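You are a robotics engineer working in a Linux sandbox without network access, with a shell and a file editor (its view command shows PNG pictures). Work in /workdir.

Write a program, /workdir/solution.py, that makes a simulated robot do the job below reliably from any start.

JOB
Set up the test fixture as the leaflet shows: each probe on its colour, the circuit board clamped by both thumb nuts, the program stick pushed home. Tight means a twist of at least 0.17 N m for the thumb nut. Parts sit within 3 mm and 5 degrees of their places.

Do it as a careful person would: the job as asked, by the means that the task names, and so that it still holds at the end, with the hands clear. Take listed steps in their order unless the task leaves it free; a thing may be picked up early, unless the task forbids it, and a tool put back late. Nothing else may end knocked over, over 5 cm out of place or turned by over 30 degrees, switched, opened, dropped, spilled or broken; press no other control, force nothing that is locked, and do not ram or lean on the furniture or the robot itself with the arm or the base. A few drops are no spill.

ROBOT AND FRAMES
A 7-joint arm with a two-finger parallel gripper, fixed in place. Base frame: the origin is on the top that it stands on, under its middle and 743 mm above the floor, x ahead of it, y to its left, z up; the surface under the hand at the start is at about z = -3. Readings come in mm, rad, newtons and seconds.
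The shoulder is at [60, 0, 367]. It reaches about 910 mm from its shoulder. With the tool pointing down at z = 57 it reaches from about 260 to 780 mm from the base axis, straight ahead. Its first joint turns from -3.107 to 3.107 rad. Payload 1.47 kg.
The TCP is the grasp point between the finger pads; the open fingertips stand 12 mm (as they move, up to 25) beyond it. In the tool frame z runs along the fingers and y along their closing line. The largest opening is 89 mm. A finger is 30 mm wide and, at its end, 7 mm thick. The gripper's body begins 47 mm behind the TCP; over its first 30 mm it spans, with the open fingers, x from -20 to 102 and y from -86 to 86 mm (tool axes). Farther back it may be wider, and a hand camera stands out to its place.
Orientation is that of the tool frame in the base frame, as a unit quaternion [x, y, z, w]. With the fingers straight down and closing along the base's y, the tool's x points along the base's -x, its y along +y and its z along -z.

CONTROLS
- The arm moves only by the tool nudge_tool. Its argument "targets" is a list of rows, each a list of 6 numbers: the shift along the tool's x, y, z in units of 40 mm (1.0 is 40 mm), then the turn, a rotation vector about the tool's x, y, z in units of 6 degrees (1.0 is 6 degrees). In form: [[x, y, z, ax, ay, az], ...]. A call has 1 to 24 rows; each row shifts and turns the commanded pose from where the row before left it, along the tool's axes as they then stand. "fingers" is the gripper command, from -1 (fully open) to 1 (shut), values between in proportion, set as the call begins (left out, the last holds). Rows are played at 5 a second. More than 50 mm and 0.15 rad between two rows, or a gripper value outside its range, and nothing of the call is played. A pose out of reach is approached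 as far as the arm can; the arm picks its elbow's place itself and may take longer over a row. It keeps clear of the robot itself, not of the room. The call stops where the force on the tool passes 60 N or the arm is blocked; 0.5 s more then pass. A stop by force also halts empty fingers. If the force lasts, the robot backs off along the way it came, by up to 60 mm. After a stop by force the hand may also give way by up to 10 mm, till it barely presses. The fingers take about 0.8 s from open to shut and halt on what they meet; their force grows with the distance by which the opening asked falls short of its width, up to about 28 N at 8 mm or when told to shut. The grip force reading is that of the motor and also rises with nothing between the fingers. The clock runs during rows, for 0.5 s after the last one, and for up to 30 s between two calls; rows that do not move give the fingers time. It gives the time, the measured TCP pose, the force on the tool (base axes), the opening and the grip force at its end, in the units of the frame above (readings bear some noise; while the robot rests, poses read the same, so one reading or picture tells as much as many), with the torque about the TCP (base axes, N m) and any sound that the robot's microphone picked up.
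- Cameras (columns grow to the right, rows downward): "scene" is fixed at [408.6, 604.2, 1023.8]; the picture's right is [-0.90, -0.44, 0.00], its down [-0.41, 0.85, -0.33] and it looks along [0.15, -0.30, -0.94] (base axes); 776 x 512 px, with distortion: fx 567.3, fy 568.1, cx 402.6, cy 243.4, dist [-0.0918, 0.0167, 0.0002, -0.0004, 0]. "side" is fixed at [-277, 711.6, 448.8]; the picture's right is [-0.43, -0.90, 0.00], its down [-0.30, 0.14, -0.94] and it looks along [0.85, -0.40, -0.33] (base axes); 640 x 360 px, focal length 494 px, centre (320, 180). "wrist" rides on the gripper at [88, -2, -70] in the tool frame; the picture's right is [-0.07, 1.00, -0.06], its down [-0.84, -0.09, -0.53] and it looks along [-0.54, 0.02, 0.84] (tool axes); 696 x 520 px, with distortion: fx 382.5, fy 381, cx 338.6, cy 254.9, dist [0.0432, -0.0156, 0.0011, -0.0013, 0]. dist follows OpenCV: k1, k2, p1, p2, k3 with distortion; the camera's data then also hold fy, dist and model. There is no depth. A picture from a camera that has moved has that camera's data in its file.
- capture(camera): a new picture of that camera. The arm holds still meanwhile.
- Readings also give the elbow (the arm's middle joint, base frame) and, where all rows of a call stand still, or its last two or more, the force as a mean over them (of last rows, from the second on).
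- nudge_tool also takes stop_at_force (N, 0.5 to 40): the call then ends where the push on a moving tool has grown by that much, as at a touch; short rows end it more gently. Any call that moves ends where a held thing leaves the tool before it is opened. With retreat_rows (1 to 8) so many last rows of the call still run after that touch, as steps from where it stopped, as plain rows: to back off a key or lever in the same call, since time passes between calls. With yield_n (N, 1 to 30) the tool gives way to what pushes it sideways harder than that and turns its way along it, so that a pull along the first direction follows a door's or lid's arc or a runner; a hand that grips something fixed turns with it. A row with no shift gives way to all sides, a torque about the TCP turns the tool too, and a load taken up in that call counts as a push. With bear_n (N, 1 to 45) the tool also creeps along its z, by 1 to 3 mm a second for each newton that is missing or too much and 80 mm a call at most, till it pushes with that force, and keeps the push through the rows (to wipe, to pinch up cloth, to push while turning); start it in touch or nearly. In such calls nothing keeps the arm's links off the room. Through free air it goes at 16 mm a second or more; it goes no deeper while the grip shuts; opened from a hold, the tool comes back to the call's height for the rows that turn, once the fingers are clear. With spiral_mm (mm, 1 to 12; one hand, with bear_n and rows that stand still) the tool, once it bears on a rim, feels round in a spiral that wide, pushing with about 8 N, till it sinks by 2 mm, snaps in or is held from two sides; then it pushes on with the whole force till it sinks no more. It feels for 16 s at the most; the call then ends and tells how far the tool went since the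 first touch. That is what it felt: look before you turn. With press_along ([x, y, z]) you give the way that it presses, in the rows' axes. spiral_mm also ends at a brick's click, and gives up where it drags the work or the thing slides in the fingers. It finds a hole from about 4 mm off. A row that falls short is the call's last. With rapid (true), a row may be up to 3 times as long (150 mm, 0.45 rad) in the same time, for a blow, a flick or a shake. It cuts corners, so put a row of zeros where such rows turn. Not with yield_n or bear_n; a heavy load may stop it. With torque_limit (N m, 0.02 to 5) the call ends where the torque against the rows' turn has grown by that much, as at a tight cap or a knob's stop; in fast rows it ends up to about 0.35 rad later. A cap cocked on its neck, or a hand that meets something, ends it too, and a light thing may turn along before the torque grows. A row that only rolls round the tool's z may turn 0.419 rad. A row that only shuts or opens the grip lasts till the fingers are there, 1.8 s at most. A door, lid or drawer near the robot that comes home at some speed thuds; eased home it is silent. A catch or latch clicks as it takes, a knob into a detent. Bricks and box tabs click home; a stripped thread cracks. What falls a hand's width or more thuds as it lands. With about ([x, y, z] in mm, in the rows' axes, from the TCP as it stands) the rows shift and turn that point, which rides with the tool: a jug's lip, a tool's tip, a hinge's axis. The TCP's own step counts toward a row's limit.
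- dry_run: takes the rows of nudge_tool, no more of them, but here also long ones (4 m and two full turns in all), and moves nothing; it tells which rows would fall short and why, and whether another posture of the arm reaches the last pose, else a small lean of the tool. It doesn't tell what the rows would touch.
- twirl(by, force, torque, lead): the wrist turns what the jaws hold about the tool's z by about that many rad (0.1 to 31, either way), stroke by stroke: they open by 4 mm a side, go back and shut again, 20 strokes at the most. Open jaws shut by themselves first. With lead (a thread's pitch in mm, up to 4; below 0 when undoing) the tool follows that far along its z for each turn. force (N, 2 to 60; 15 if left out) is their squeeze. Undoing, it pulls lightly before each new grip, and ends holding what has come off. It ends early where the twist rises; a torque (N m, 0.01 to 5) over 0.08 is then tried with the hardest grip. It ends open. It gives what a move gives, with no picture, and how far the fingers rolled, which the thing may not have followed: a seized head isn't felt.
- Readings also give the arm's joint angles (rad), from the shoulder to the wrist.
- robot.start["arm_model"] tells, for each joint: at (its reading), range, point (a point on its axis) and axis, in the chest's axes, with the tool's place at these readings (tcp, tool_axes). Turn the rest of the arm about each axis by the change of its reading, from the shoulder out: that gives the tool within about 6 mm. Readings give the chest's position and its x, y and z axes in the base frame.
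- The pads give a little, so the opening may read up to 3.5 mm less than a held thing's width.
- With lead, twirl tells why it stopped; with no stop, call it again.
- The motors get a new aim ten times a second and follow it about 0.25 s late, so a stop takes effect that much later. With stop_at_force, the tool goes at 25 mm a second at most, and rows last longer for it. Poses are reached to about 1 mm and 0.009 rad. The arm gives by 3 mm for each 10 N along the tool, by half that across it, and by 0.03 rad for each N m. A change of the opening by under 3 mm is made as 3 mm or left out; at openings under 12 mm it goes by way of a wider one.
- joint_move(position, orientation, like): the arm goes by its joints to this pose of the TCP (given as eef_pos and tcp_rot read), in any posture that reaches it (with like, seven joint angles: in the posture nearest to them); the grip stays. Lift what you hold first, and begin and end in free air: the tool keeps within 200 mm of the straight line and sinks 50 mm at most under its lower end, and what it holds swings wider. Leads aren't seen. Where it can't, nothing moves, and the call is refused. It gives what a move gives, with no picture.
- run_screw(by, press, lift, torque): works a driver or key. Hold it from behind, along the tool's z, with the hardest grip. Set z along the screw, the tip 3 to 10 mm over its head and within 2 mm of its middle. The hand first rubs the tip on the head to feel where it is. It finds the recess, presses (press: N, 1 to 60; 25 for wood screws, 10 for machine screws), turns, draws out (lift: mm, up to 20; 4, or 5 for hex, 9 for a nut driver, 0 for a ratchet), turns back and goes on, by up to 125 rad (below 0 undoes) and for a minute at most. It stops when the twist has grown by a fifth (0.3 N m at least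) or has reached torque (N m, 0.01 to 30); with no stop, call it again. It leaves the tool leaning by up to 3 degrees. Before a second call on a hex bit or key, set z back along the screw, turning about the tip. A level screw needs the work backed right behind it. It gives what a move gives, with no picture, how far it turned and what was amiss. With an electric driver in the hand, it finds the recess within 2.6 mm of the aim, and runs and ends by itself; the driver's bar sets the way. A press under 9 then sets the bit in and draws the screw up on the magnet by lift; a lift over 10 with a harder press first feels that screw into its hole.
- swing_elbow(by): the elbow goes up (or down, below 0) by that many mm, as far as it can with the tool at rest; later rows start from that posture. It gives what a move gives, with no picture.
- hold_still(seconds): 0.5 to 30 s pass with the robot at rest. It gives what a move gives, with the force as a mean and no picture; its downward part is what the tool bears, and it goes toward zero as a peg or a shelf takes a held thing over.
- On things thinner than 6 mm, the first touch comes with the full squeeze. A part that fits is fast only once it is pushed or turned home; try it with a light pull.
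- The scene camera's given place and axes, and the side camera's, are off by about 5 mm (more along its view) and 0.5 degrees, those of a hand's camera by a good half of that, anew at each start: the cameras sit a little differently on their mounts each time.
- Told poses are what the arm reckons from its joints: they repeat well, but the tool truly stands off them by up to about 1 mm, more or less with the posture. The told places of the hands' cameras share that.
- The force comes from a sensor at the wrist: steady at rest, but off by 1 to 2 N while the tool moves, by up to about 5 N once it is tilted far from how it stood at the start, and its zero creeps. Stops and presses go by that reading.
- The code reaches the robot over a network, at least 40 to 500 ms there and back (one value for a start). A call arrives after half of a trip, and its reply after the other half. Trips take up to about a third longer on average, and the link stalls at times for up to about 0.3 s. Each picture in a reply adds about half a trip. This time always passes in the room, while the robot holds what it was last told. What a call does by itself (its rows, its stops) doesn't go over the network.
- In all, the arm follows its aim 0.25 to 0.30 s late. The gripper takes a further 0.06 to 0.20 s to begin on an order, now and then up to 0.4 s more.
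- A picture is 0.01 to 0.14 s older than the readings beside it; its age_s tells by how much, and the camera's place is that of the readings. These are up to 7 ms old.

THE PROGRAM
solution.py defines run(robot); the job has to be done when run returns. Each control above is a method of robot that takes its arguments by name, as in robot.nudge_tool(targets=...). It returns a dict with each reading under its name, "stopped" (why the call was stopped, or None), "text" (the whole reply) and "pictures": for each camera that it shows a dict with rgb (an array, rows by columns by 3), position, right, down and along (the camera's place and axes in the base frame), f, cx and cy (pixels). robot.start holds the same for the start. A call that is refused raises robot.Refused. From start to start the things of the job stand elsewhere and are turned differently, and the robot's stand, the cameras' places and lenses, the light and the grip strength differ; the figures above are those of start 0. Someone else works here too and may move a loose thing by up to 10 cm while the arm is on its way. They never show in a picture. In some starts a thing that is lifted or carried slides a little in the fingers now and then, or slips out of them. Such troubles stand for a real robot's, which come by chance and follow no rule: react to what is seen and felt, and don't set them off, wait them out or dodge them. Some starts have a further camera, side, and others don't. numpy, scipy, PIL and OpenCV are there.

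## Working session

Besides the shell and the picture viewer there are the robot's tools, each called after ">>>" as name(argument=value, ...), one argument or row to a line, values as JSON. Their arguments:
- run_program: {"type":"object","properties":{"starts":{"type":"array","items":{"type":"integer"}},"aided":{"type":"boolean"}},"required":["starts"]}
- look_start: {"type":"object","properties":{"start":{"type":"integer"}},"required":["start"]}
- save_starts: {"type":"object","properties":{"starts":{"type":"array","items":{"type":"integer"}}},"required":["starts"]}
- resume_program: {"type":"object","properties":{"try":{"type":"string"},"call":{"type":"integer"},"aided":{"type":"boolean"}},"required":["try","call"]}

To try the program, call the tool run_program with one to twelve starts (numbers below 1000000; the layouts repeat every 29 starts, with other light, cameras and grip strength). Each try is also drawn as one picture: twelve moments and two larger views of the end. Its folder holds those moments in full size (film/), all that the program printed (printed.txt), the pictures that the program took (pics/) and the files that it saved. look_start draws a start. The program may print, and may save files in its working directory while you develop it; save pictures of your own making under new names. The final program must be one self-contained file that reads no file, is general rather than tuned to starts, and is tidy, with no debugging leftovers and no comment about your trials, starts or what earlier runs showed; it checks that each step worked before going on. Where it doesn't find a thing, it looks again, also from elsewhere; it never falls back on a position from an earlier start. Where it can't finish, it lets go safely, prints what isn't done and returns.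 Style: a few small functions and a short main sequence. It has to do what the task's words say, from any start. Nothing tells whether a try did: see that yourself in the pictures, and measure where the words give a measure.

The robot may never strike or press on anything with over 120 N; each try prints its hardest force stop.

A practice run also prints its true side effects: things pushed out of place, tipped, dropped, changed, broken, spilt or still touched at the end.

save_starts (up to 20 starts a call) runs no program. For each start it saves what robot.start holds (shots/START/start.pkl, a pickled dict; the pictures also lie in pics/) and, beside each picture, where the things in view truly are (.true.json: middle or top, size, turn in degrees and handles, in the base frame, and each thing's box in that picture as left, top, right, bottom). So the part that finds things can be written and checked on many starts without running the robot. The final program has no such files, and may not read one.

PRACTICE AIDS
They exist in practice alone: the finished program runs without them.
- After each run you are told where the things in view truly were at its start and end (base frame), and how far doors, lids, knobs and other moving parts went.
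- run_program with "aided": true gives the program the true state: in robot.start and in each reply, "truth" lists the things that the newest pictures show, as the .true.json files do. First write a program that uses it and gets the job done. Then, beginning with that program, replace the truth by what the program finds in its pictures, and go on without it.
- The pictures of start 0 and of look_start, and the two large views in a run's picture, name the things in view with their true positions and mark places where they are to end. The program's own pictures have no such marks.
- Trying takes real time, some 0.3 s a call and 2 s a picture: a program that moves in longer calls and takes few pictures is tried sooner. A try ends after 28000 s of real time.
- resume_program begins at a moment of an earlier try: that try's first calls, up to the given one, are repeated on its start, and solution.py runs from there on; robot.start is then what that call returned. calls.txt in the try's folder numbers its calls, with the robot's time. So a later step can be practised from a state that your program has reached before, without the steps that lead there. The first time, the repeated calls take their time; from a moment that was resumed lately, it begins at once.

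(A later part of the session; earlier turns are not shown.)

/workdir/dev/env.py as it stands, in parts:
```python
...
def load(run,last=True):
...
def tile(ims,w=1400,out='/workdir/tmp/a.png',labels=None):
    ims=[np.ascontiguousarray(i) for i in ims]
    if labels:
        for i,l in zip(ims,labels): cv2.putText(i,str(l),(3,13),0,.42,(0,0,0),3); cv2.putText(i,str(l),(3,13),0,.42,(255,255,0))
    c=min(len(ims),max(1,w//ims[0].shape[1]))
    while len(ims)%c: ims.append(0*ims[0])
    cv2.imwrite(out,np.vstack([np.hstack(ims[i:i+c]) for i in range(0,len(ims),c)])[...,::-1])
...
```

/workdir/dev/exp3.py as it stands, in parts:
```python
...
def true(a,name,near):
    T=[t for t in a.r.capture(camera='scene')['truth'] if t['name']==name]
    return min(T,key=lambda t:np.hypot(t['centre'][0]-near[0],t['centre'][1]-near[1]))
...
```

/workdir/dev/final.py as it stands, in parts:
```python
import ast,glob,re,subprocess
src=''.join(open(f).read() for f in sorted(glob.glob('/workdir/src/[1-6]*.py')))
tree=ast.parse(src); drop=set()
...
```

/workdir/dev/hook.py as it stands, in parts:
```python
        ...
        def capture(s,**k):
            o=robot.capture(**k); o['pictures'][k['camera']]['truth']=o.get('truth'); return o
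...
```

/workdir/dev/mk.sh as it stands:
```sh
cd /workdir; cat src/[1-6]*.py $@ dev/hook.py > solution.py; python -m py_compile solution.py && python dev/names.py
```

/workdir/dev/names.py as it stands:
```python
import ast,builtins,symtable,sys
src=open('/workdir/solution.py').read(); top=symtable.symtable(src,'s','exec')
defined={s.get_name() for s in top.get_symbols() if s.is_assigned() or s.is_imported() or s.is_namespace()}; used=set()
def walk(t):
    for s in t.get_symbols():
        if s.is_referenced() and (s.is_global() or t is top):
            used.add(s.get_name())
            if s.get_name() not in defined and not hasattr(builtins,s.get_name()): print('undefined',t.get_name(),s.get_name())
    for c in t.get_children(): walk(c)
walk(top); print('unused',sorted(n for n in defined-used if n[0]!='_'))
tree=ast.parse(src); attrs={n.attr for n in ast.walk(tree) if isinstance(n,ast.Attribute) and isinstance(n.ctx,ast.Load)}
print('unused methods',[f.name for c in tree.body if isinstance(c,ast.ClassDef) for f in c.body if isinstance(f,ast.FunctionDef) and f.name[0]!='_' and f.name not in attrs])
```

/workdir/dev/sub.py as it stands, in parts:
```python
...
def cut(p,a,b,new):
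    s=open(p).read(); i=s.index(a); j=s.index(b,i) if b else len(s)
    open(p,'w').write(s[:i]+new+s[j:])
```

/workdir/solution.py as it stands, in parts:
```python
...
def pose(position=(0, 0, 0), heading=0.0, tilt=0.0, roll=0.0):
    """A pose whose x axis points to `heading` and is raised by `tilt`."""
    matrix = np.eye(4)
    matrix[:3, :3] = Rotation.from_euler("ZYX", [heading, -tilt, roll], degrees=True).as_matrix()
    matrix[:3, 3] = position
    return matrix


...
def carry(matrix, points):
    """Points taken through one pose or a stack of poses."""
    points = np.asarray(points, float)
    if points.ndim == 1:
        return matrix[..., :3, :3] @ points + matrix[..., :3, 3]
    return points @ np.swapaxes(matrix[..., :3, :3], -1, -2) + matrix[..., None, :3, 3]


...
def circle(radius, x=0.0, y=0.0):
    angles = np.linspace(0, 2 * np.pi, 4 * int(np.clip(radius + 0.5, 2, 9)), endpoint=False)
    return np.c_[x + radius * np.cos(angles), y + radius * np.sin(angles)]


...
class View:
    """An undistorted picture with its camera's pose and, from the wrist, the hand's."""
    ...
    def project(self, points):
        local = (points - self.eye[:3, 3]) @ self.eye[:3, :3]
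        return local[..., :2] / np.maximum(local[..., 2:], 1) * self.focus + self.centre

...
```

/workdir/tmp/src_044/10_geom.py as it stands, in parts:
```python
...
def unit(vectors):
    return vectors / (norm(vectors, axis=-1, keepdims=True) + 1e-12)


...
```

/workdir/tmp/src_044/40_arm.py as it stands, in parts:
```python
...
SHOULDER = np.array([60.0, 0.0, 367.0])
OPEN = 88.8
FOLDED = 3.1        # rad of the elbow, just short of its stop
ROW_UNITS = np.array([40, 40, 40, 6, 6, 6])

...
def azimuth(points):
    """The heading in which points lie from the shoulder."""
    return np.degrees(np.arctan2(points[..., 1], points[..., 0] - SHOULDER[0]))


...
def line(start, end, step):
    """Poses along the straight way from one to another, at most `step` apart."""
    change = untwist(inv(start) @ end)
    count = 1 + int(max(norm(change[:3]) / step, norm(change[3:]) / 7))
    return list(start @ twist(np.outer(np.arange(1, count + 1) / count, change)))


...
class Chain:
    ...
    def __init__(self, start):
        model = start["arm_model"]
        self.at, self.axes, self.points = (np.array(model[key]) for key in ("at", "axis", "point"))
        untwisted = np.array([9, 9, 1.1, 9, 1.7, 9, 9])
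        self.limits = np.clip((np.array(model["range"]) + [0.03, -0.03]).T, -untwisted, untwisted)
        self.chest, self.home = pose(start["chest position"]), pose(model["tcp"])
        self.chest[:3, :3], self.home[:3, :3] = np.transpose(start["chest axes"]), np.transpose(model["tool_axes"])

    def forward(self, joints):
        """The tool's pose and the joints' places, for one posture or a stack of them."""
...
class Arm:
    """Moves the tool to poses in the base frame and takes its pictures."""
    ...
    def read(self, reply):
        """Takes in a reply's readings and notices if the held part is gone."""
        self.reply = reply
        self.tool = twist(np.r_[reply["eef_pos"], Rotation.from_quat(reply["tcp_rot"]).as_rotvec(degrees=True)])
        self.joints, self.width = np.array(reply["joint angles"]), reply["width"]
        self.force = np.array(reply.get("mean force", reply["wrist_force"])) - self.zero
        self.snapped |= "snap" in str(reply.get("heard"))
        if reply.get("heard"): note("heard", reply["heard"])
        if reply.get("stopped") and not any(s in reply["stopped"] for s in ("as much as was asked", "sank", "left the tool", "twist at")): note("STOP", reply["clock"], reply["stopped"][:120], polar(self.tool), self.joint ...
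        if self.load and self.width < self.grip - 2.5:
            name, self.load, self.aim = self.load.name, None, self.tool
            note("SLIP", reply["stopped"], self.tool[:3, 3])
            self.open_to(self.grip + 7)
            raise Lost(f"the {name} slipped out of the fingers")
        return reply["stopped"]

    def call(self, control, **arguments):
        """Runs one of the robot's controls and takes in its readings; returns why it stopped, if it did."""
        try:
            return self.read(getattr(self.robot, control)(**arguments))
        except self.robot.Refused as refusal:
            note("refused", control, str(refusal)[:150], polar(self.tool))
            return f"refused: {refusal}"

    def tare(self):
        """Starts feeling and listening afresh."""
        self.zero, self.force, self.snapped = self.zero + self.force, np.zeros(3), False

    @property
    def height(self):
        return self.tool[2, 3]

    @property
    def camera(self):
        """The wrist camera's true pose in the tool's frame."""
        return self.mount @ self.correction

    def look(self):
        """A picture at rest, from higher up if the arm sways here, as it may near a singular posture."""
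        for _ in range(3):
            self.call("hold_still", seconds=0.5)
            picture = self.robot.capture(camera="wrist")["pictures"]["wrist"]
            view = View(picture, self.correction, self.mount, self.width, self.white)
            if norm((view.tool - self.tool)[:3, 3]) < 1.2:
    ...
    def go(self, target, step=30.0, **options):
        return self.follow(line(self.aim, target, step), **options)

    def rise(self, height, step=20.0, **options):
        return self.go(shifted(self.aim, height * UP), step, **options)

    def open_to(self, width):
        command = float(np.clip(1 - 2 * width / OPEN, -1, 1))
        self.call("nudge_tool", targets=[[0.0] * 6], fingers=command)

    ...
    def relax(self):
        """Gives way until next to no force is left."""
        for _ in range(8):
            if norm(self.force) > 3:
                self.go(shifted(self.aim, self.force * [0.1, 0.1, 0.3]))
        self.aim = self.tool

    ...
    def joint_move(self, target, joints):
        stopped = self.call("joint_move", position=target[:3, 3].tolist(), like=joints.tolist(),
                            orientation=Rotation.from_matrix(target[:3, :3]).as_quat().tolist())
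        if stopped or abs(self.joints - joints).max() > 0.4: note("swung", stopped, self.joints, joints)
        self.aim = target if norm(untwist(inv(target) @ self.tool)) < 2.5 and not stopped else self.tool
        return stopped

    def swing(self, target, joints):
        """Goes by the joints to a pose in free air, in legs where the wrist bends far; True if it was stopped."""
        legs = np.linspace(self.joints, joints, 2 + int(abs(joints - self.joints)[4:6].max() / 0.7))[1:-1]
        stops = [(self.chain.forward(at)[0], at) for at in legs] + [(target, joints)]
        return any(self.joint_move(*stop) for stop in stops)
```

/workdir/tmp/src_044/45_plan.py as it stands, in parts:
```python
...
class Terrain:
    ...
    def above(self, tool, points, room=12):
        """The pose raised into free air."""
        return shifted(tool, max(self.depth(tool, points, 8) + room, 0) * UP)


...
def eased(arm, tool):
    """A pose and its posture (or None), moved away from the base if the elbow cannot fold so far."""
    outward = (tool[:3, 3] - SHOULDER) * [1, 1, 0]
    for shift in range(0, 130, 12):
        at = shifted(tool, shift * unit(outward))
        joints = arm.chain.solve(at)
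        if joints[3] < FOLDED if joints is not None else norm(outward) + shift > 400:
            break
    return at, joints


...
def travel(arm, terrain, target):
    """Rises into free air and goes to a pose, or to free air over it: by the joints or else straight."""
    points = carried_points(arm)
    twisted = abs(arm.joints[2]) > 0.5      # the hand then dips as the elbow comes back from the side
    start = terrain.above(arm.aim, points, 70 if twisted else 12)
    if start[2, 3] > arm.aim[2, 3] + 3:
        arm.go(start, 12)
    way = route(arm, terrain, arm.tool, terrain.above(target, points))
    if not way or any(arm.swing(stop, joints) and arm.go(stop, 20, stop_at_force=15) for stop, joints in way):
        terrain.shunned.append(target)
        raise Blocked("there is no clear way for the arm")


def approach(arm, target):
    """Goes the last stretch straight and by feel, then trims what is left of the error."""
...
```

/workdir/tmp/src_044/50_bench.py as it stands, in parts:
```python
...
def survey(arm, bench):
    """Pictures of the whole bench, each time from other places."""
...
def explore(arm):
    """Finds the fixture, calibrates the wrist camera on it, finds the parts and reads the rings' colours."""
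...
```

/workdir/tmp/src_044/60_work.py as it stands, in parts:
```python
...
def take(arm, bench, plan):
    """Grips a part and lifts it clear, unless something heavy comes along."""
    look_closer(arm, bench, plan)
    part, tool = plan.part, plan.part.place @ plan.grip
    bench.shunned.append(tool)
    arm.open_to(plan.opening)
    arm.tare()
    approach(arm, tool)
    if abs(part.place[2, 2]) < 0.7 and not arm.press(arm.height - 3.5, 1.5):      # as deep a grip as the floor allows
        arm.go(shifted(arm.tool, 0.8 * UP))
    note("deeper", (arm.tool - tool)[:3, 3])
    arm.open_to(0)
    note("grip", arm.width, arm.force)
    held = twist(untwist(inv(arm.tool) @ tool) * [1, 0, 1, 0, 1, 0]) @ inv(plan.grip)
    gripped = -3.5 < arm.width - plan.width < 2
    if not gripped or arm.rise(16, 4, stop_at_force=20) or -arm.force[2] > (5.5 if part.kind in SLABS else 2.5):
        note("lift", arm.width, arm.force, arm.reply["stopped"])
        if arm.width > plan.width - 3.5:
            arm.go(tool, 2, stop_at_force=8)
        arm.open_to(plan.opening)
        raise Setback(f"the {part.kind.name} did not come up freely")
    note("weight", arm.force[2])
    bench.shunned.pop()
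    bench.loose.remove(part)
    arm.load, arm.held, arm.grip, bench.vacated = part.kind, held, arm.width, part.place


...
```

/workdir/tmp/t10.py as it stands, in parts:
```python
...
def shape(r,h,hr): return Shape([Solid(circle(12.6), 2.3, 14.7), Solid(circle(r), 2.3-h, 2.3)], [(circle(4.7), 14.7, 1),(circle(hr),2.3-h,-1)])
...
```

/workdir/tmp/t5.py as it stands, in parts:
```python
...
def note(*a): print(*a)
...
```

View /workdir/tmp/a.png

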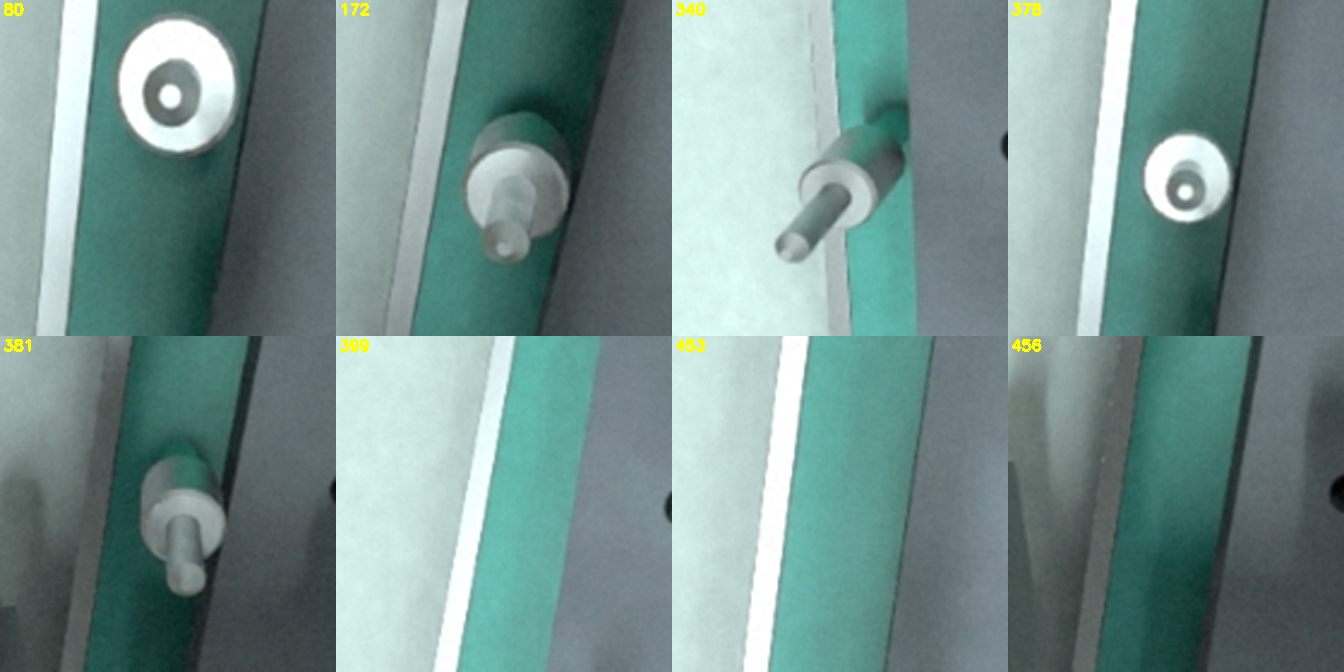

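```bash
cd /workdir && cat dev/callno.py; awk '$2>425 && $2<475' runs/044_start1055/calls.txt | awk '{printf "%s:%s:%s ", $1,$2,substr($4,1,3)} END{print ""}'; python - <<'E'
import glob,re
ns=sorted(int(re.findall(r'(\d+)_\w+\.json',f)[0]) for f in glob.glob('/workdir/runs/044_start1055/pics/*.json'))
caps=[l.split() for l in open('/workdir/runs/044_start1055/calls.txt') if 'capture' in l]
ns=[n for n in ns if n>0]; print(len(ns),len(caps)); print([(n,c[0],c[1]) for n,c in zip(ns,caps) if 330<n<410])
E
```

```text
import pickle,sys
r=sys.argv[1]; S=pickle.load(open(f'/workdir/runs/{r}/states.pkl','rb')); C=[l.split() for l in open(f'/workdir/runs/{r}/calls.txt') if l[0].isdigit()]
print([(i,len(s['mounted']),next((c[0] for c in C if abs(float(c[1])-s['clock'])<.06),None)) for i,s in enumerate(S)])
285:427.1:nud 286:428.8:nud 287:429.9:joi 288:431.1:hol 289:431.3:cap 290:432.6:joi 291:433.8:hol 292:434.0:cap 293:436.8:nud 294:438.3:nud 295:439.4:joi 296:440.8:joi 297:442.2:joi 298:443.2:joi 299:444.5:hol 300:444.7:cap 301:446.3:joi 302:447.5:hol 303:447.7:cap 304:449.3:nud 305:451.2:nud 306:452.5:nud 307:454.1:nud 308:455.1:nud 309:456.2:joi 310:458.1:joi 311:459.8:joi 312:461.1:hol 313:461.3:cap 314:462.7:joi 315:463.9:hol 316:464.1:cap 317:465.9:nud 318:466.8:nud 319:467.8:nud 320:468.7:nud 321:469.7:nud 322:470.7:nud 323:472.7:nud 324:473.9:nud 
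211 211
[(337, '300', '444.7'), (340, '303', '447.7'), (350, '313', '461.3'), (353, '316', '464.1'), (367, '329', '481.3'), (370, '332', '484.1'), (378, '339', '498.4'), (381, '342', '501.5'), (399, '359', '527.0'), (404, '364', '532.1')]
```

```bash
cd /workdir && sed -n 333,360p runs/044_start1055/calls.txt | awk '{printf "%s:%s:%s ", $1,$2,substr($4,1,3)} END{print ""}'; cat > tmp/exp10.py <<'E'
def run(robot):
    s=robot.start
    print({k:s.get(k) for k in ('clock','eef_pos','tcp_rot','joint angles','width','grasp_force','wrist_force','mean force','stopped','heard')})
    print([t for t in s.get('truth',[]) if 'pin' in str(t)])
E
cp tmp/exp10.py solution.py
```

```text
333:489.8:nud 334:491.4:nud 335:492.5:joi 336:495.2:joi 337:497.1:joi 338:498.2:hol 339:498.4:cap 340:500.0:joi 341:501.3:hol 342:501.5:cap 343:503.1:nud 344:505.0:nud 345:506.0:nud 346:506.9:nud 347:507.9:nud 348:509.2:nud 349:511.0:nud 350:513.1:nud 351:514.7:nud 352:518.8:nud 353:520.2:nud 354:521.2:joi 355:522.8:joi 356:524.5:joi 357:525.6:joi 358:526.8:hol 359:527.0:cap 360:528.1:joi 
```

>>> resume_program(
  try="044_start1055",
  call=349,
  aided=true,
)

```text
start 1055: the program ran to its end; ended at 511 s after 0 calls; force stops 0; side effects: locator is still touched; picture: runs/048_start1055/film.png
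truly, at the start (base frame, mm): red probe middle [689.0, 115.0, 24.0], turned -27.0 degrees; yellow probe middle [826.0, 147.0, 26.0], turned -156.0 degrees; blue probe middle [780.0, 145.0, 26.0], turned 106.0 degrees; blue probe middle [734.0, 143.0, 26.0], turned 37.0 degrees; red probe middle [686.0, 191.0, 26.0], turned 167.0 degrees; yellow probe middle [732.0, 193.0, 26.0], turned -106.0 degrees; locating pin middle [771.0, 221.0, 28.0], turned -31.0 degrees; locating pin middle [823.0, 197.0, 30.0], turned 178.0 degrees; spacer sleeve middle [543.0, -85.0, 4.0], turned 131.0 degrees; spacer sleeve middle [475.0, 180.0, 16.0], turned 162.0 degrees; carrier plate middle [765.0, 7.0, 23.0], turned 15.0 degrees; circuit board middle [293.0, -22.0, 27.0], turned -177.0 degrees; clamp bridge middle [290.0, 68.0, 22.0], turned 163.0 degrees; thumb nut middle [511.0, 207.0, 16.0], turned 177.0 degrees; thumb nut middle [408.0, 151.0, 16.0], turned 84.0 degrees; program stick middle [390.0, 13.0, 15.0], turned 22.0 degrees
truly, at the end (base frame, mm): red probe middle [527.0, 26.0, 36.0], turned -41.0 degrees; yellow probe middle [499.0, 24.0, 36.0], turned -162.0 degrees; blue probe middle [555.0, 27.0, 36.0], turned 120.0 degrees; blue probe middle [500.0, -5.0, 36.0], turned -50.0 degrees; red probe middle [557.0, -3.0, 36.0], turned 154.0 degrees; yellow probe middle [528.0, -4.0, 36.0], turned -84.0 degrees; locating pin middle [769.0, 220.0, 39.0], turned -30.0 degrees; locating pin middle [823.0, 197.0, 30.0], turned 178.0 degrees; spacer sleeve middle [543.0, -85.0, 4.0], turned 131.0 degrees; spacer sleeve middle [475.0, 180.0, 16.0], turned 162.0 degrees; carrier plate middle [765.0, 7.0, 23.0], turned 15.0 degrees; circuit board middle [293.0, -22.0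, 27.0], turned -177.0 degrees; clamp bridge middle [290.0, 68.0, 22.0], turned 163.0 degrees; thumb nut middle [511.0, 207.0, 16.0], turned 177.0 degrees; thumb nut middle [408.0, 151.0, 16.0], turned 84.0 degrees; program stick middle [390.0, 13.0, 15.0], turned 22.0 degrees
{'clock': 511.0, 'eef_pos': [757.2, 217.6, 61.3], 'tcp_rot': [0.989, 0.118, 0.086, -0.013], 'joint angles': [0.304, 1.176, 0.0, 1.026, -0.01, 0.764, 0.072], 'width': 12.0, 'grasp_force': 28.1, 'wrist_force': [-0.5, 1.4, 0.2], 'mean force': None, 'stopped': None, 'heard': None}
[{'name': 'locating pin', 'centre': [769.0, 220.0, 39.0], 'size': [12.0, 12.0, 39.0], 'yaw': -30.0, 'tilt': 10, 'foot_top_z': [18.0, 60.0]}, {'name': 'locating pin', 'centre': [823.0, 197.0, 30.0], 'size': [12.0, 12.0, 39.0], 'yaw': 178.0, 'tilt': 0, 'foot_top_z': [11.0, 50.0]}]
```

```bash
cd /workdir && cat > tmp/exp10.py <<'E'

def run(robot):
    def show(s): 
        print({k:s.get(k) for k in ('clock','eef_pos','tcp_rot','joint angles','width','wrist_force','mean force','stopped')},[(t['centre'],t['tilt']) for t in s.get('truth',[]) if 'pin' in str(t)][:1])
    show(robot.start)
    arm=Arm.__new__(Arm); arm.robot=robot; arm.zero=np.zeros(3); arm.load=None; arm.snapped=False; arm.read(robot.start); arm.aim=arm.tool
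    show(robot.capture(camera='wrist'))
    arm.open_to(0); show(arm.reply); show(robot.capture(camera='wrist'))
    print(arm.rise(16,4,stop_at_force=20)); show(arm.reply)
    show(robot.hold_still(seconds=1)); show(robot.capture(camera='wrist'))
E
sh dev/mk.sh tmp/exp10.py
```

```text
unused []
unused methods []
```

>>> resume_program(
  try="044_start1055",
  call=347,
  aided=true,
)

```text
start 1055: the program ran to its end; ended at 514 s after 6 calls; force stops 0; side effects: locator is still touched; picture: runs/049_start1055/film.png
truly, at the start (base frame, mm): red probe middle [689.0, 115.0, 24.0], turned -27.0 degrees; yellow probe middle [826.0, 147.0, 26.0], turned -156.0 degrees; blue probe middle [780.0, 145.0, 26.0], turned 106.0 degrees; blue probe middle [734.0, 143.0, 26.0], turned 37.0 degrees; red probe middle [686.0, 191.0, 26.0], turned 167.0 degrees; yellow probe middle [732.0, 193.0, 26.0], turned -106.0 degrees; locating pin middle [771.0, 221.0, 28.0], turned -31.0 degrees; locating pin middle [823.0, 197.0, 30.0], turned 178.0 degrees; spacer sleeve middle [543.0, -85.0, 4.0], turned 131.0 degrees; spacer sleeve middle [475.0, 180.0, 16.0], turned 162.0 degrees; carrier plate middle [765.0, 7.0, 23.0], turned 15.0 degrees; circuit board middle [293.0, -22.0, 27.0], turned -177.0 degrees; clamp bridge middle [290.0, 68.0, 22.0], turned 163.0 degrees; thumb nut middle [511.0, 207.0, 16.0], turned 177.0 degrees; thumb nut middle [408.0, 151.0, 16.0], turned 84.0 degrees; program stick middle [390.0, 13.0, 15.0], turned 22.0 degrees
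truly, at the end (base frame, mm): red probe middle [527.0, 26.0, 36.0], turned -41.0 degrees; yellow probe middle [499.0, 24.0, 36.0], turned -162.0 degrees; blue probe middle [555.0, 27.0, 36.0], turned 120.0 degrees; blue probe middle [500.0, -5.0, 36.0], turned -50.0 degrees; red probe middle [557.0, -3.0, 36.0], turned 154.0 degrees; yellow probe middle [528.0, -4.0, 36.0], turned -84.0 degrees; locating pin middle [770.0, 220.0, 39.0], turned -30.0 degrees; locating pin middle [823.0, 197.0, 30.0], turned 178.0 degrees; spacer sleeve middle [543.0, -85.0, 4.0], turned 131.0 degrees; spacer sleeve middle [475.0, 180.0, 16.0], turned 162.0 degrees; carrier plate middle [765.0, 7.0, 23.0], turned 15.0 degrees; circuit board middle [293.0, -22.0, 27.0], turned -177.0 degrees; clamp bridge middle [290.0, 68.0, 22.0], turned 163.0 degrees; thumb nut middle [511.0, 207.0, 16.0], turned 177.0 degrees; thumb nut middle [408.0, 151.0, 16.0], turned 84.0 degrees; program stick middle [390.0, 13.0, 15.0], turned 22.0 degrees
{'clock': 507.9, 'eef_pos': [759.2, 218.1, 50.5], 'tcp_rot': [0.989, 0.119, 0.089, -0.009], 'joint angles': [0.309, 1.21, -0.005, 1.0, -0.014, 0.754, 0.079], 'width': 27.6, 'wrist_force': [0.0, 1.2, 6.2], 'mean force': None, 'stopped': None} [([771.0, 221.0, 28.0], 0)]
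{'clock': None, 'eef_pos': None, 'tcp_rot': None, 'joint angles': None, 'width': None, 'wrist_force': None, 'mean force': None, 'stopped': None} [([771.0, 221.0, 28.0], 0)]
{'clock': 509.5, 'eef_pos': [759.6, 216.0, 50.6], 'tcp_rot': [0.989, 0.118, 0.088, -0.011], 'joint angles': [0.304, 1.21, -0.003, 1.0, -0.012, 0.756, 0.073], 'width': 12.0, 'wrist_force': [-1.0, -0.9, 7.0], 'mean force': [-0.5, -0.83, 6.95], 'stopped': None} [([772.0, 219.0, 28.0], 11)]
{'clock': None, 'eef_pos': None, 'tcp_rot': None, 'joint angles': None, 'width': None, 'wrist_force': None, 'mean force': None, 'stopped': None} [([772.0, 219.0, 28.0], 11)]
fell short
{'clock': 511.6, 'eef_pos': [757.4, 217.3, 60.9], 'tcp_rot': [0.989, 0.118, 0.086, -0.013], 'joint angles': [0.304, 1.178, 0.0, 1.025, -0.01, 0.764, 0.072], 'width': 12.0, 'wrist_force': [-0.7, 1.1, 0.5], 'mean force': None, 'stopped': None} [([769.0, 220.0, 38.0], 11)]
{'clock': 513.3, 'eef_pos': [757.6, 217.4, 61.0], 'tcp_rot': [0.989, 0.118, 0.086, -0.013], 'joint angles': [0.304, 1.178, 0.0, 1.025, -0.01, 0.764, 0.072], 'width': 12.0, 'wrist_force': [-0.6, 1.1, 0.6], 'mean force': [-0.58, 1.17, 0.51], 'stopped': None} [([770.0, 220.0, 39.0], 11)]
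{'clock': None, 'eef_pos': None, 'tcp_rot': None, 'joint angles': None, 'width': None, 'wrist_force': None, 'mean force': None, 'stopped': None} [([770.0, 220.0, 39.0], 11)]
real 13 cpu 0 MB 99
```

```bash
cd /workdir && cp tmp/final_044.py solution.py; cat > tmp/w.py <<'E'
exec(open('/workdir/dev/env.py').read())
import json
ims=[];L=[]
for s in range(29):
    d=pickle.load(open(f'shots/{s}/start.pkl','rb'))
    T={t['name']:t for f in glob.glob(f'shots/{s}/pics/*.true.json') for t in (lambda j:j if isinstance(j,list) else j['things'])(json.load(open(f)))}
    p=T.get('test fixture pallet'); l=T.get('test fixture leaflet')
    key='centre' if 'centre' in p else 'middle'
    F=pose(p[key],p.get('yaw',p.get('turn'))); o=carry(inv(F),[0,0,0]); print(s,o[:2].round(),l and carry(inv(F),l[key])[:2].round(),end=' | ')
    if s in (9,5,24):
        v=View(d['pictures']['scene']); g=np.mgrid[-700:700:3,-700:700:3].transpose(1,2,0)[::-1,::-1]; P=np.dstack([g,0*g[...,0]-3]).reshape(-1,3)
        uv=v.project(P.astype(float)).reshape(*g.shape).astype('f4'); im=cv2.remap(v.rgb.astype('u1'),uv[...,0],uv[...,1],1)
        for r in (100,200,300): cv2.circle(im,(233,233),r//3,(255,0,0),1)
        ims.append(im); L.append(s)
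tile(ims,1410,labels=L)
E
python tmp/w.py
```

```text
Traceback (most recent call last):
  File "/workdir/tmp/w.py", line 8, in <module>
    key='centre' if 'centre' in p else 'middle'
                    ^^^^^^^^^^^^^
TypeError: argument of type 'NoneType' is not iterable
```

View /workdir/tmp/a.png

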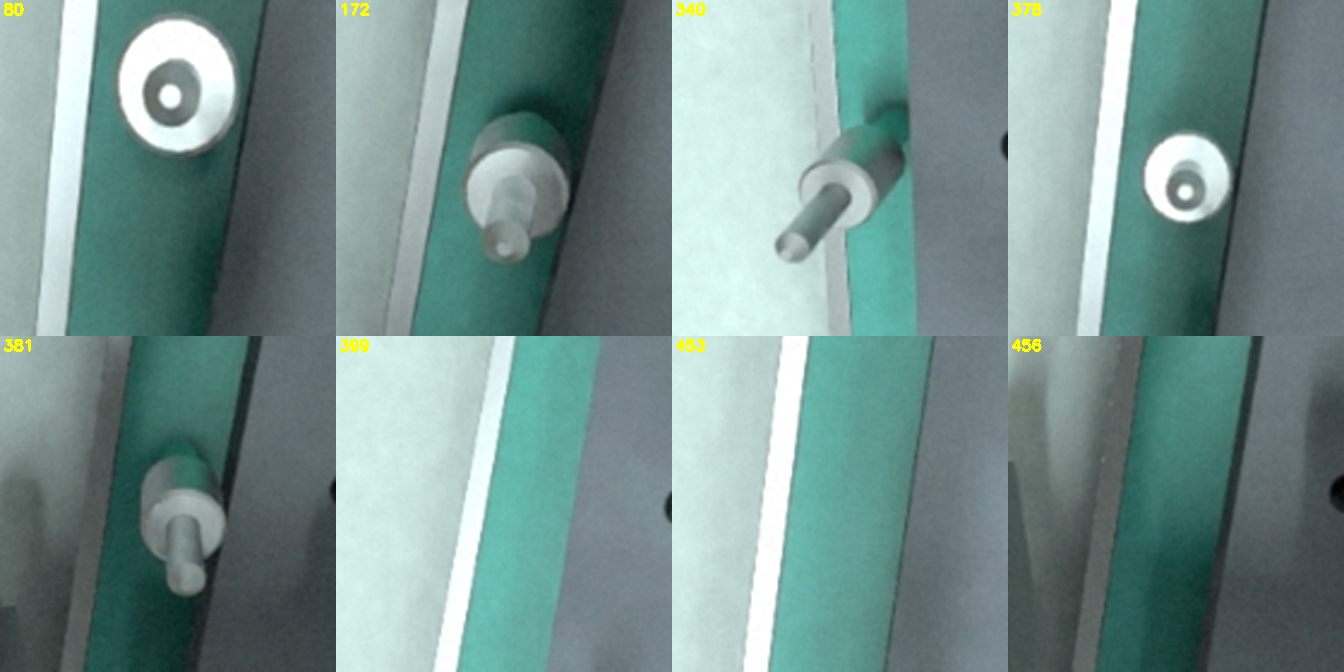

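```bash
cd /workdir && cat > tmp/w.py <<'E'
exec(open('/workdir/dev/env.py').read())
import json
ims=[];L=[]
for s in range(29):
    d=pickle.load(open(f'shots/{s}/start.pkl','rb'))
    T={t['name']:t for f in glob.glob(f'shots/{s}/pics/*.true.json') for t in (lambda j:j if isinstance(j,list) else j['things'])(json.load(open(f)))}
    l=T.get('test fixture leaflet')
    if l: o=carry(inv(pose(l['centre'],l['yaw'])),[0,0,0]); print(s,abs(o[:2]).round(),end=' | ')
    if l and abs(o[1])<110 or s==9:
      for cam in ('scene',):
        v=View(d['pictures'][cam]); g=np.mgrid[-700:700:4,-700:700:4].transpose(1,2,0)[::-1,::-1]; P=np.dstack([g,0*g[...,0]-3]).reshape(-1,3)
        uv=v.project(P.astype(float)).reshape(*g.shape).astype('f4'); im=cv2.remap(v.rgb.astype('u1'),uv[...,0],uv[...,1],1)
        for r in (100,200,300): cv2.circle(im,(175,175),r//4,(255,0,0),1)
        ims.append(im); L.append(s)
tile(ims[:8],1410,labels=L)
E
python tmp/w.py
```

```text
(no output)
```

View /workdir/tmp/a.png

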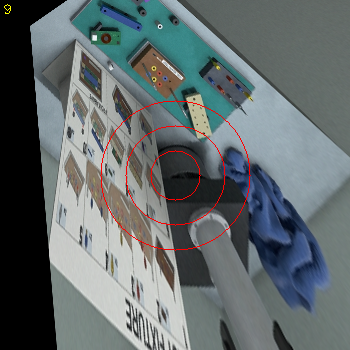

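```bash
cd /workdir; cat > solution.py <<'E'
def run(robot):
    def show(s): print({k:s.get(k) for k in ('clock','eef_pos','tcp_rot','joint angles','elbow','stopped')})
    show(robot.start)
    for _ in range(2):
        try: show(robot.swing_elbow(by=300))
        except robot.Refused as e: print('refused',e)
E
```

```text
(no output)
```

>>> resume_program(
  try="044_start1053",
  call=1035,
)

```text
start 1053: the program ran to its end; ended at 1887 s after 2 calls; force stops 0; side effects: pressed on wally- with the arm or base; picture: runs/050_start1053/film.png
truly, at the start (base frame, mm): red probe middle [393.0, -131.0, 29.0], turned -105.0 degrees; yellow probe middle [461.0, -131.0, 29.0], turned -12.0 degrees; blue probe middle [424.0, -97.0, 29.0], turned -125.0 degrees; blue probe middle [399.0, -199.0, 29.0], turned 58.0 degrees; red probe middle [430.0, -165.0, 29.0], turned -173.0 degrees; yellow probe middle [362.0, -165.0, 29.0], turned 48.0 degrees; locating pin middle [388.0, -244.0, 32.0], turned 13.0 degrees; locating pin middle [331.0, -199.0, 33.0], turned -121.0 degrees; spacer sleeve middle [619.0, 88.0, 18.0], turned -43.0 degrees; spacer sleeve middle [447.0, 265.0, 8.0], turned 48.0 degrees; carrier plate middle [283.0, -55.0, 26.0], turned 16.0 degrees; circuit board middle [575.0, 292.0, 30.0], turned -92.0 degrees; clamp bridge middle [660.0, 239.0, 24.0], turned -117.0 degrees; thumb nut middle [637.0, 29.0, 19.0], turned 143.0 degrees; thumb nut middle [671.0, 152.0, 19.0], turned -10.0 degrees; program stick middle [730.0, 143.0, 17.0], turned -60.0 degrees
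truly, at the end (base frame, mm): locating pin middle [421.0, 58.0, 43.0], turned -141.0 degrees; spacer sleeve middle [394.0, 56.0, 42.0], turned -44.0 degrees; carrier plate middle [440.0, 106.0, 52.0], turned 47.0 degrees; circuit board middle [440.0, 106.0, 60.0], turned 47.0 degrees; clamp bridge middle [440.0, 106.0, 69.0], turned -133.0 degrees; thumb nut middle [394.0, 56.0, 89.0], turned -99.0 degrees; thumb nut middle [487.0, 156.0, 89.0], turned 41.0 degrees; program stick middle [544.0, 14.0, 17.0], turned 58.0 degrees; blue t-shirt middle [-38.0, -266.0, 43.0], its own corners (two of the hem, then the upper outer ends) [[36.0, -323.0, 2.0], [-58.0, -272.0, 1.0], [106.0, -228.0, 12.0], [-28.0, -356.0, 0.0]], the middle of its top edge [-98.0, -169.0, 4.0], 12% lying open; fixture base middle [450.0, 97.0, 53.0], turned 47.0 degrees; test fixture pallet middle [492.0, 66.0, 12.0], turned 48.0 degrees
{'clock': 1884.9, 'eef_pos': [195.2, -143.3, 199.9], 'tcp_rot': [0.931, 0.257, 0.25, -0.067], 'joint angles': [-0.417, -1.656, -1.419, 3.037, -0.974, 1.41, -1.075], 'elbow': [-229.2, 71.1, 349.9], 'stopped': None}
{'clock': 1886.0, 'eef_pos': [195.5, -143.3, 199.8], 'tcp_rot': [0.932, 0.257, 0.247, -0.068], 'joint angles': [-0.496, -1.342, -1.264, 3.07, -0.745, 1.162, -1.262], 'elbow': [-212.2, 90.1, 449.0], 'stopped': None}
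{'clock': 1886.9, 'eef_pos': [195.3, -143.4, 199.7], 'tcp_rot': [0.931, 0.257, 0.249, -0.068], 'joint angles': [-0.499, -1.342, -1.267, 3.07, -0.745, 1.164, -1.265], 'elbow': [-211.1, 91.1, 449.0], 'stopped': None}
```

```bash
cd /workdir && cat dev/sub.py; python - <<'E'
def sub(f,a,b):
    f='/workdir/src/'+f; s=open(f).read()
    if b in s and (a not in s or a in b): print('already',f); return
    assert s.count(a)==1,(f,a,s.count(a))
    open(f,'w').write(s.replace(a,b))
sub('40_arm.py','''FOLDED = 3.1        # rad of the elbow, just short of its stop
''','''FOLDED = 3.09       # rad of the elbow, just short of its stop
LEANT_BACK = -0.6   # rad of the shoulder, beyond which the elbow stands out behind the base
''')
sub('40_arm.py','[0.03, -0.03]).T','[0.055, -0.055]).T')
sub('40_arm.py','''        return any(self.joint_move(*stop) for stop in stops)
''','''        return any(self.joint_move(*stop) for stop in stops)

    def glide(self, target, joints):
        """Goes straight to a pose in free air, but turns back at a touch or if the elbow swings out; True if so."""
        start, elbows = self.aim, self.chain.forward(np.linspace(self.joints, joints, 10))[1][:, 3]
        failed = any(self.go(stop, stop_at_force=15) or norm(elbows - self.reply["elbow"], axis=1).min() > 90
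                     for stop in line(start, target, 20))
        note("glide", failed, norm(elbows - self.reply["elbow"], axis=1).min(), self.joints)
        if failed:
            self.go(start, 20, stop_at_force=15)
        self.call("swing_elbow", by=300)
        return failed
''')
sub('45_plan.py','''moved away from the base if the elbow cannot fold so far."""''','''moved away from the base if the arm would be too cramped."""''')
sub('45_plan.py','''        if joints[3] < FOLDED if joints is not None else norm(outward) + shift > 400:''',
'''        if norm(outward) + shift > 400 if joints is None else joints[3] < FOLDED and joints[1] > LEANT_BACK:''')
sub('45_plan.py','arm.swing(stop, joints) and arm.go(stop, 20, stop_at_force=15) for stop, joints in way','arm.swing(*stop) and arm.glide(*stop) for stop in way')
sub('60_work.py','''    arm.tare()
    approach(arm, tool)
    if abs(part''','''    arm.tare()
    approach(arm, tool)
    arm.relax()
    if abs(part''')
sub('60_work.py','''    if not gripped or arm.rise(16, 4, stop_at_force=20) or -arm.force[2]''','''    if gripped:
        arm.rise(16, 4, stop_at_force=20)
    if not gripped or arm.reply["stopped"] or -arm.force[2]''')
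E
cat > tmp/exp11.py <<'E'

def run(robot):
    arm=Arm(robot); far=[]
    rd=Arm.read
    def read(self,reply):
        e=np.array(reply['elbow']); t=np.array(reply['eef_pos']); a=unit((t-SHOULDER)[:2]); e=(e-SHOULDER)[:2]; far.append(round(norm(e-max(e@a,0)*a))); return rd(self,reply)
    Arm.read=read
    bench,_=explore(arm); print('explore',far); far.clear()
    print([(p.kind.name,carry(p.place,p.kind.shape.body.centre).round().tolist()) for p in bench.loose])
    for _ in range(2): survey(arm,bench); print('survey',max(far)); far.clear()
    def jm(q): return arm.swing(arm.chain.forward(q)[0],q)
    for a,b in [((0.5,0.5,0,2.6,0.5,-0.5,-0.7),(0.4,0.3,0.1,2.5,1.1,0.1,-1.6)),((0.6,-0.1,0.1,3.08,0.6,0.2,0.1),(0.7,0.1,0.1,3.08,1.1,0,-0.3)),((0.9,0.5,0.1,2.4,1,-0.3,0.5),(0.8,0.5,0.1,2.4,1.7,-0.8,-0.3)),
                ((1,0.2,0,2.8,0.7,-0.5,-0.2),(0.8,0.1,0.1,2.6,1,0.1,-1.3)),((1.1,0.4,0,2.5,0.9,-0.2,0.4),(1.1,0.4,0.1,2.5,1.7,-0.6,-0.4)),((1.3,0.3,0,2.5,0.8,-0.2,0.4),(1.3,0.3,0,2.6,1.5,-0.7,-0.4))]:
        d=np.array([-a[0]-.3,-.45,0,0,0,0,0]); a,b=a+d,b+d
        jm(np.array([-.3,-.1,0,2.4,0,.4,0])); r0=jm(a)
        r=arm.glide(arm.chain.forward(b)[0],b); print(r0,r,max(far),arm.joints,b); far.clear()
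E
sh dev/mk.sh tmp/exp11.py
```

```text
def sub(p,*pairs):
    s=open(p).read()
    for a,b in zip(pairs[::2],pairs[1::2]):
        assert a in s,(p,a)
        s=s.replace(a,b)
    open(p,'w').write(s)
def cut(p,a,b,new):
    s=open(p).read(); i=s.index(a); j=s.index(b,i) if b else len(s)
    open(p,'w').write(s[:i]+new+s[j:])
unused []
unused methods []
```

>>> run_program(
  starts=[1053],
  aided=true,
)

```text
start 1053: the program ran to its end; ended at 239 s after 177 calls; force stops 0; side effects: none; picture: runs/051_start1053/film.png
truly, at the start (base frame, mm): red probe middle [393.0, -131.0, 29.0], turned -105.0 degrees; yellow probe middle [461.0, -131.0, 29.0], turned -12.0 degrees; blue probe middle [424.0, -97.0, 29.0], turned -125.0 degrees; blue probe middle [399.0, -199.0, 29.0], turned 58.0 degrees; red probe middle [430.0, -165.0, 29.0], turned -173.0 degrees; yellow probe middle [362.0, -165.0, 29.0], turned 48.0 degrees; locating pin middle [388.0, -244.0, 32.0], turned 13.0 degrees; locating pin middle [331.0, -199.0, 33.0], turned -121.0 degrees; spacer sleeve middle [619.0, 88.0, 18.0], turned -43.0 degrees; spacer sleeve middle [447.0, 265.0, 8.0], turned 48.0 degrees; carrier plate middle [283.0, -55.0, 26.0], turned 16.0 degrees; circuit board middle [575.0, 292.0, 30.0], turned -92.0 degrees; clamp bridge middle [660.0, 239.0, 24.0], turned -117.0 degrees; thumb nut middle [637.0, 29.0, 19.0], turned 143.0 degrees; thumb nut middle [671.0, 152.0, 19.0], turned -10.0 degrees; program stick middle [730.0, 143.0, 17.0], turned -60.0 degrees
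truly, at the end (base frame, mm): red probe middle [393.0, -131.0, 29.0], turned -105.0 degrees; yellow probe middle [461.0, -131.0, 29.0], turned -12.0 degrees; blue probe middle [424.0, -97.0, 29.0], turned -125.0 degrees; blue probe middle [399.0, -199.0, 29.0], turned 58.0 degrees; red probe middle [430.0, -165.0, 29.0], turned -173.0 degrees; yellow probe middle [362.0, -165.0, 29.0], turned 48.0 degrees; locating pin middle [388.0, -244.0, 32.0], turned 13.0 degrees; locating pin middle [331.0, -199.0, 33.0], turned -121.0 degrees; spacer sleeve middle [619.0, 88.0, 18.0], turned -43.0 degrees; spacer sleeve middle [447.0, 265.0, 8.0], turned 48.0 degrees; carrier plate middle [283.0, -55.0, 26.0], turned 16.0 degrees; circuit board middle [575.0, 292.0, 30.0], turned -92.0 degrees; clamp bridge middle [660.0, 239.0, 24.0], turned -117.0 degrees; thumb nut middle [637.0, 29.0, 19.0], turned 143.0 degrees; thumb nut middle [671.0, 152.0, 19.0], turned -10.0 degrees; program stick middle [730.0, 143.0, 17.0], turned -60.0 degrees
explore [77, 120, 120, 61, 2, 2, 2, 2, 2, 3, 6, 4, 4, 4, 1, 5, 5, 6, 6, 5, 5, 6, 1, 6, 7, 2, 2, 1, 1, 3, 3, 5, 5, 65, 63, 105, 112, 111, 110, 111]
[('carrier plate', [283.0, -55.0, 26.0]), ('circuit board', [574.0, 292.0, 24.0]), ('clamp bridge', [659.0, 239.0, 32.0]), ('program stick', [726.0, 141.0, 16.0]), ('thumb nut', [670.0, 152.0, 19.0]), ('thumb nut', [636.0, 29.0, 19.0]), ('red probe', [429.0, -164.0, 31.0]), ('red probe', [392.0, -130.0, 31.0]), ('yellow probe', [460.0, -130.0, 31.0]), ('yellow probe', [361.0, -164.0, 31.0]), ('blue probe', [398.0, -198.0, 31.0]), ('blue probe', [423.0, -96.0, 31.0]), ('spacer sleeve', [618.0, 88.0, 18.0]), ('spacer sleeve', [447.0, 266.0, 8.0]), ('locating pin', [387.0, -244.0, 31.0]), ('locating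 pin', [330.0, -198.0, 31.0])]
survey 116
survey 122
False True 96 [-0.53  0.05  0.23  2.6   0.51 -0.5  -0.71] [-0.4  -0.15  0.1   2.5   1.1   0.1  -1.6 ]
False False 110 [-0.38 -0.35  0.32  3.05  1.3   0.06 -0.45] [-0.2  -0.35  0.1   3.08  1.1   0.   -0.3 ]
False False 35 [-0.21  0.05 -0.09  2.4   1.71 -0.8  -0.3 ] [-0.4   0.05  0.1   2.4   1.7  -0.8  -0.3 ]
False False 74 [-0.06 -0.4  -0.45  2.69  0.09 -0.01 -0.59] [-0.5  -0.35  0.1   2.6   1.    0.1  -1.3 ]
False False 20 [-0.45 -0.05  0.25  2.5   1.7  -0.59 -0.4 ] [-0.3  -0.05  0.1   2.5   1.7  -0.6  -0.4 ]
False True 97 [-0.31 -0.16 -0.01  2.52  0.71 -0.2   0.47] [-0.3  -0.15  0.    2.6   1.5  -0.7  -0.4 ]
real 230 cpu 67 MB 406
```

```bash
cd /workdir && python - <<'E'
import sys; sys.path.insert(0,'dev')
from sub import *
cut('src/40_arm.py','    def glide(','        if failed:','''    def glide(self, target):
        """Goes straight to a pose in free air, but turns back at a touch or if the elbow swings out; True if so."""
        start = self.aim
        failed = any(self.go(stop, stop_at_force=15) or self.sprawl > 170 for stop in line(start, target, 20))
        note("glide", failed, self.sprawl, self.joints)
''')
if 'def sprawl' not in open('src/40_arm.py').read():
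  sub('src/40_arm.py','''    @property
    def camera(self):''','''    @property
    def sprawl(self):
        """How far the elbow stands out beside or behind the arm, as seen from above."""
        ahead, aside, _ = carry(inv(pose(SHOULDER, azimuth(self.tool[:3, 3]))), self.reply["elbow"])
        return np.hypot(min(ahead, 0), aside)

    @property
    def camera(self):''','''        if reply.get("heard"): note(''','''        if self.sprawl > 165: note("SPRAWL", self.sprawl, self.joints)  # dev
        if reply.get("heard"): note(''')
  sub('src/45_plan.py','arm.swing(*stop) and arm.glide(*stop) for stop in way','arm.swing(stop, joints) and arm.glide(stop) for stop, joints in way')
E
cat dev/final.py | head -20; sh dev/mk.sh
```

```text
import ast,glob,re,subprocess
src=''.join(open(f).read() for f in sorted(glob.glob('/workdir/src/[1-6]*.py')))
tree=ast.parse(src); drop=set()
def is_note(n): return isinstance(n,ast.Expr) and isinstance(n.value,ast.Call) and getattr(n.value.func,'id','')=='note'
for n in ast.walk(tree):
    if is_note(n) or isinstance(n,ast.If) and len(n.body)==1 and is_note(n.body[0]) and not n.orelse:
        drop|=set(range(n.lineno,n.end_lineno+1))
L=[l for i,l in enumerate(src.split('\n'),1) if i not in drop and not l.rstrip().endswith('# dev')]
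out='\n'.join(L).rstrip('\n')+'\n'
open('/workdir/solution.py','w').write(out)
subprocess.run('python -m py_compile solution.py && python dev/names.py',shell=True,cwd='/workdir')
print(out.count('\n'),'lines; long:',[(i,len(l)) for i,l in enumerate(out.split('\n'),1) if len(l)>120])
t=ast.parse(out)
print('no doc:',[n.name for n in ast.walk(t) if isinstance(n,(ast.FunctionDef,ast.ClassDef)) and not ast.get_docstring(n) and n.name!='__init__'])
print('longest:',sorted([(n.end_lineno-n.lineno+1,n.name) for n in ast.walk(t) if isinstance(n,ast.FunctionDef)])[-6:])
for f in ast.walk(t):
    if isinstance(f,ast.FunctionDef):
        st={n.id for n in ast.walk(f) if isinstance(n,ast.Name) and isinstance(n.ctx,ast.Store)}|{a.arg for a in f.args.args}
        ld={n.id for n in ast.walk(f) if isinstance(n,ast.Name) and isinstance(n.ctx,ast.Load)}
        if st-ld-{'_','self'}: print('unused local',f.name,st-ld-{'_','self'})
unused []
unused methods []
```

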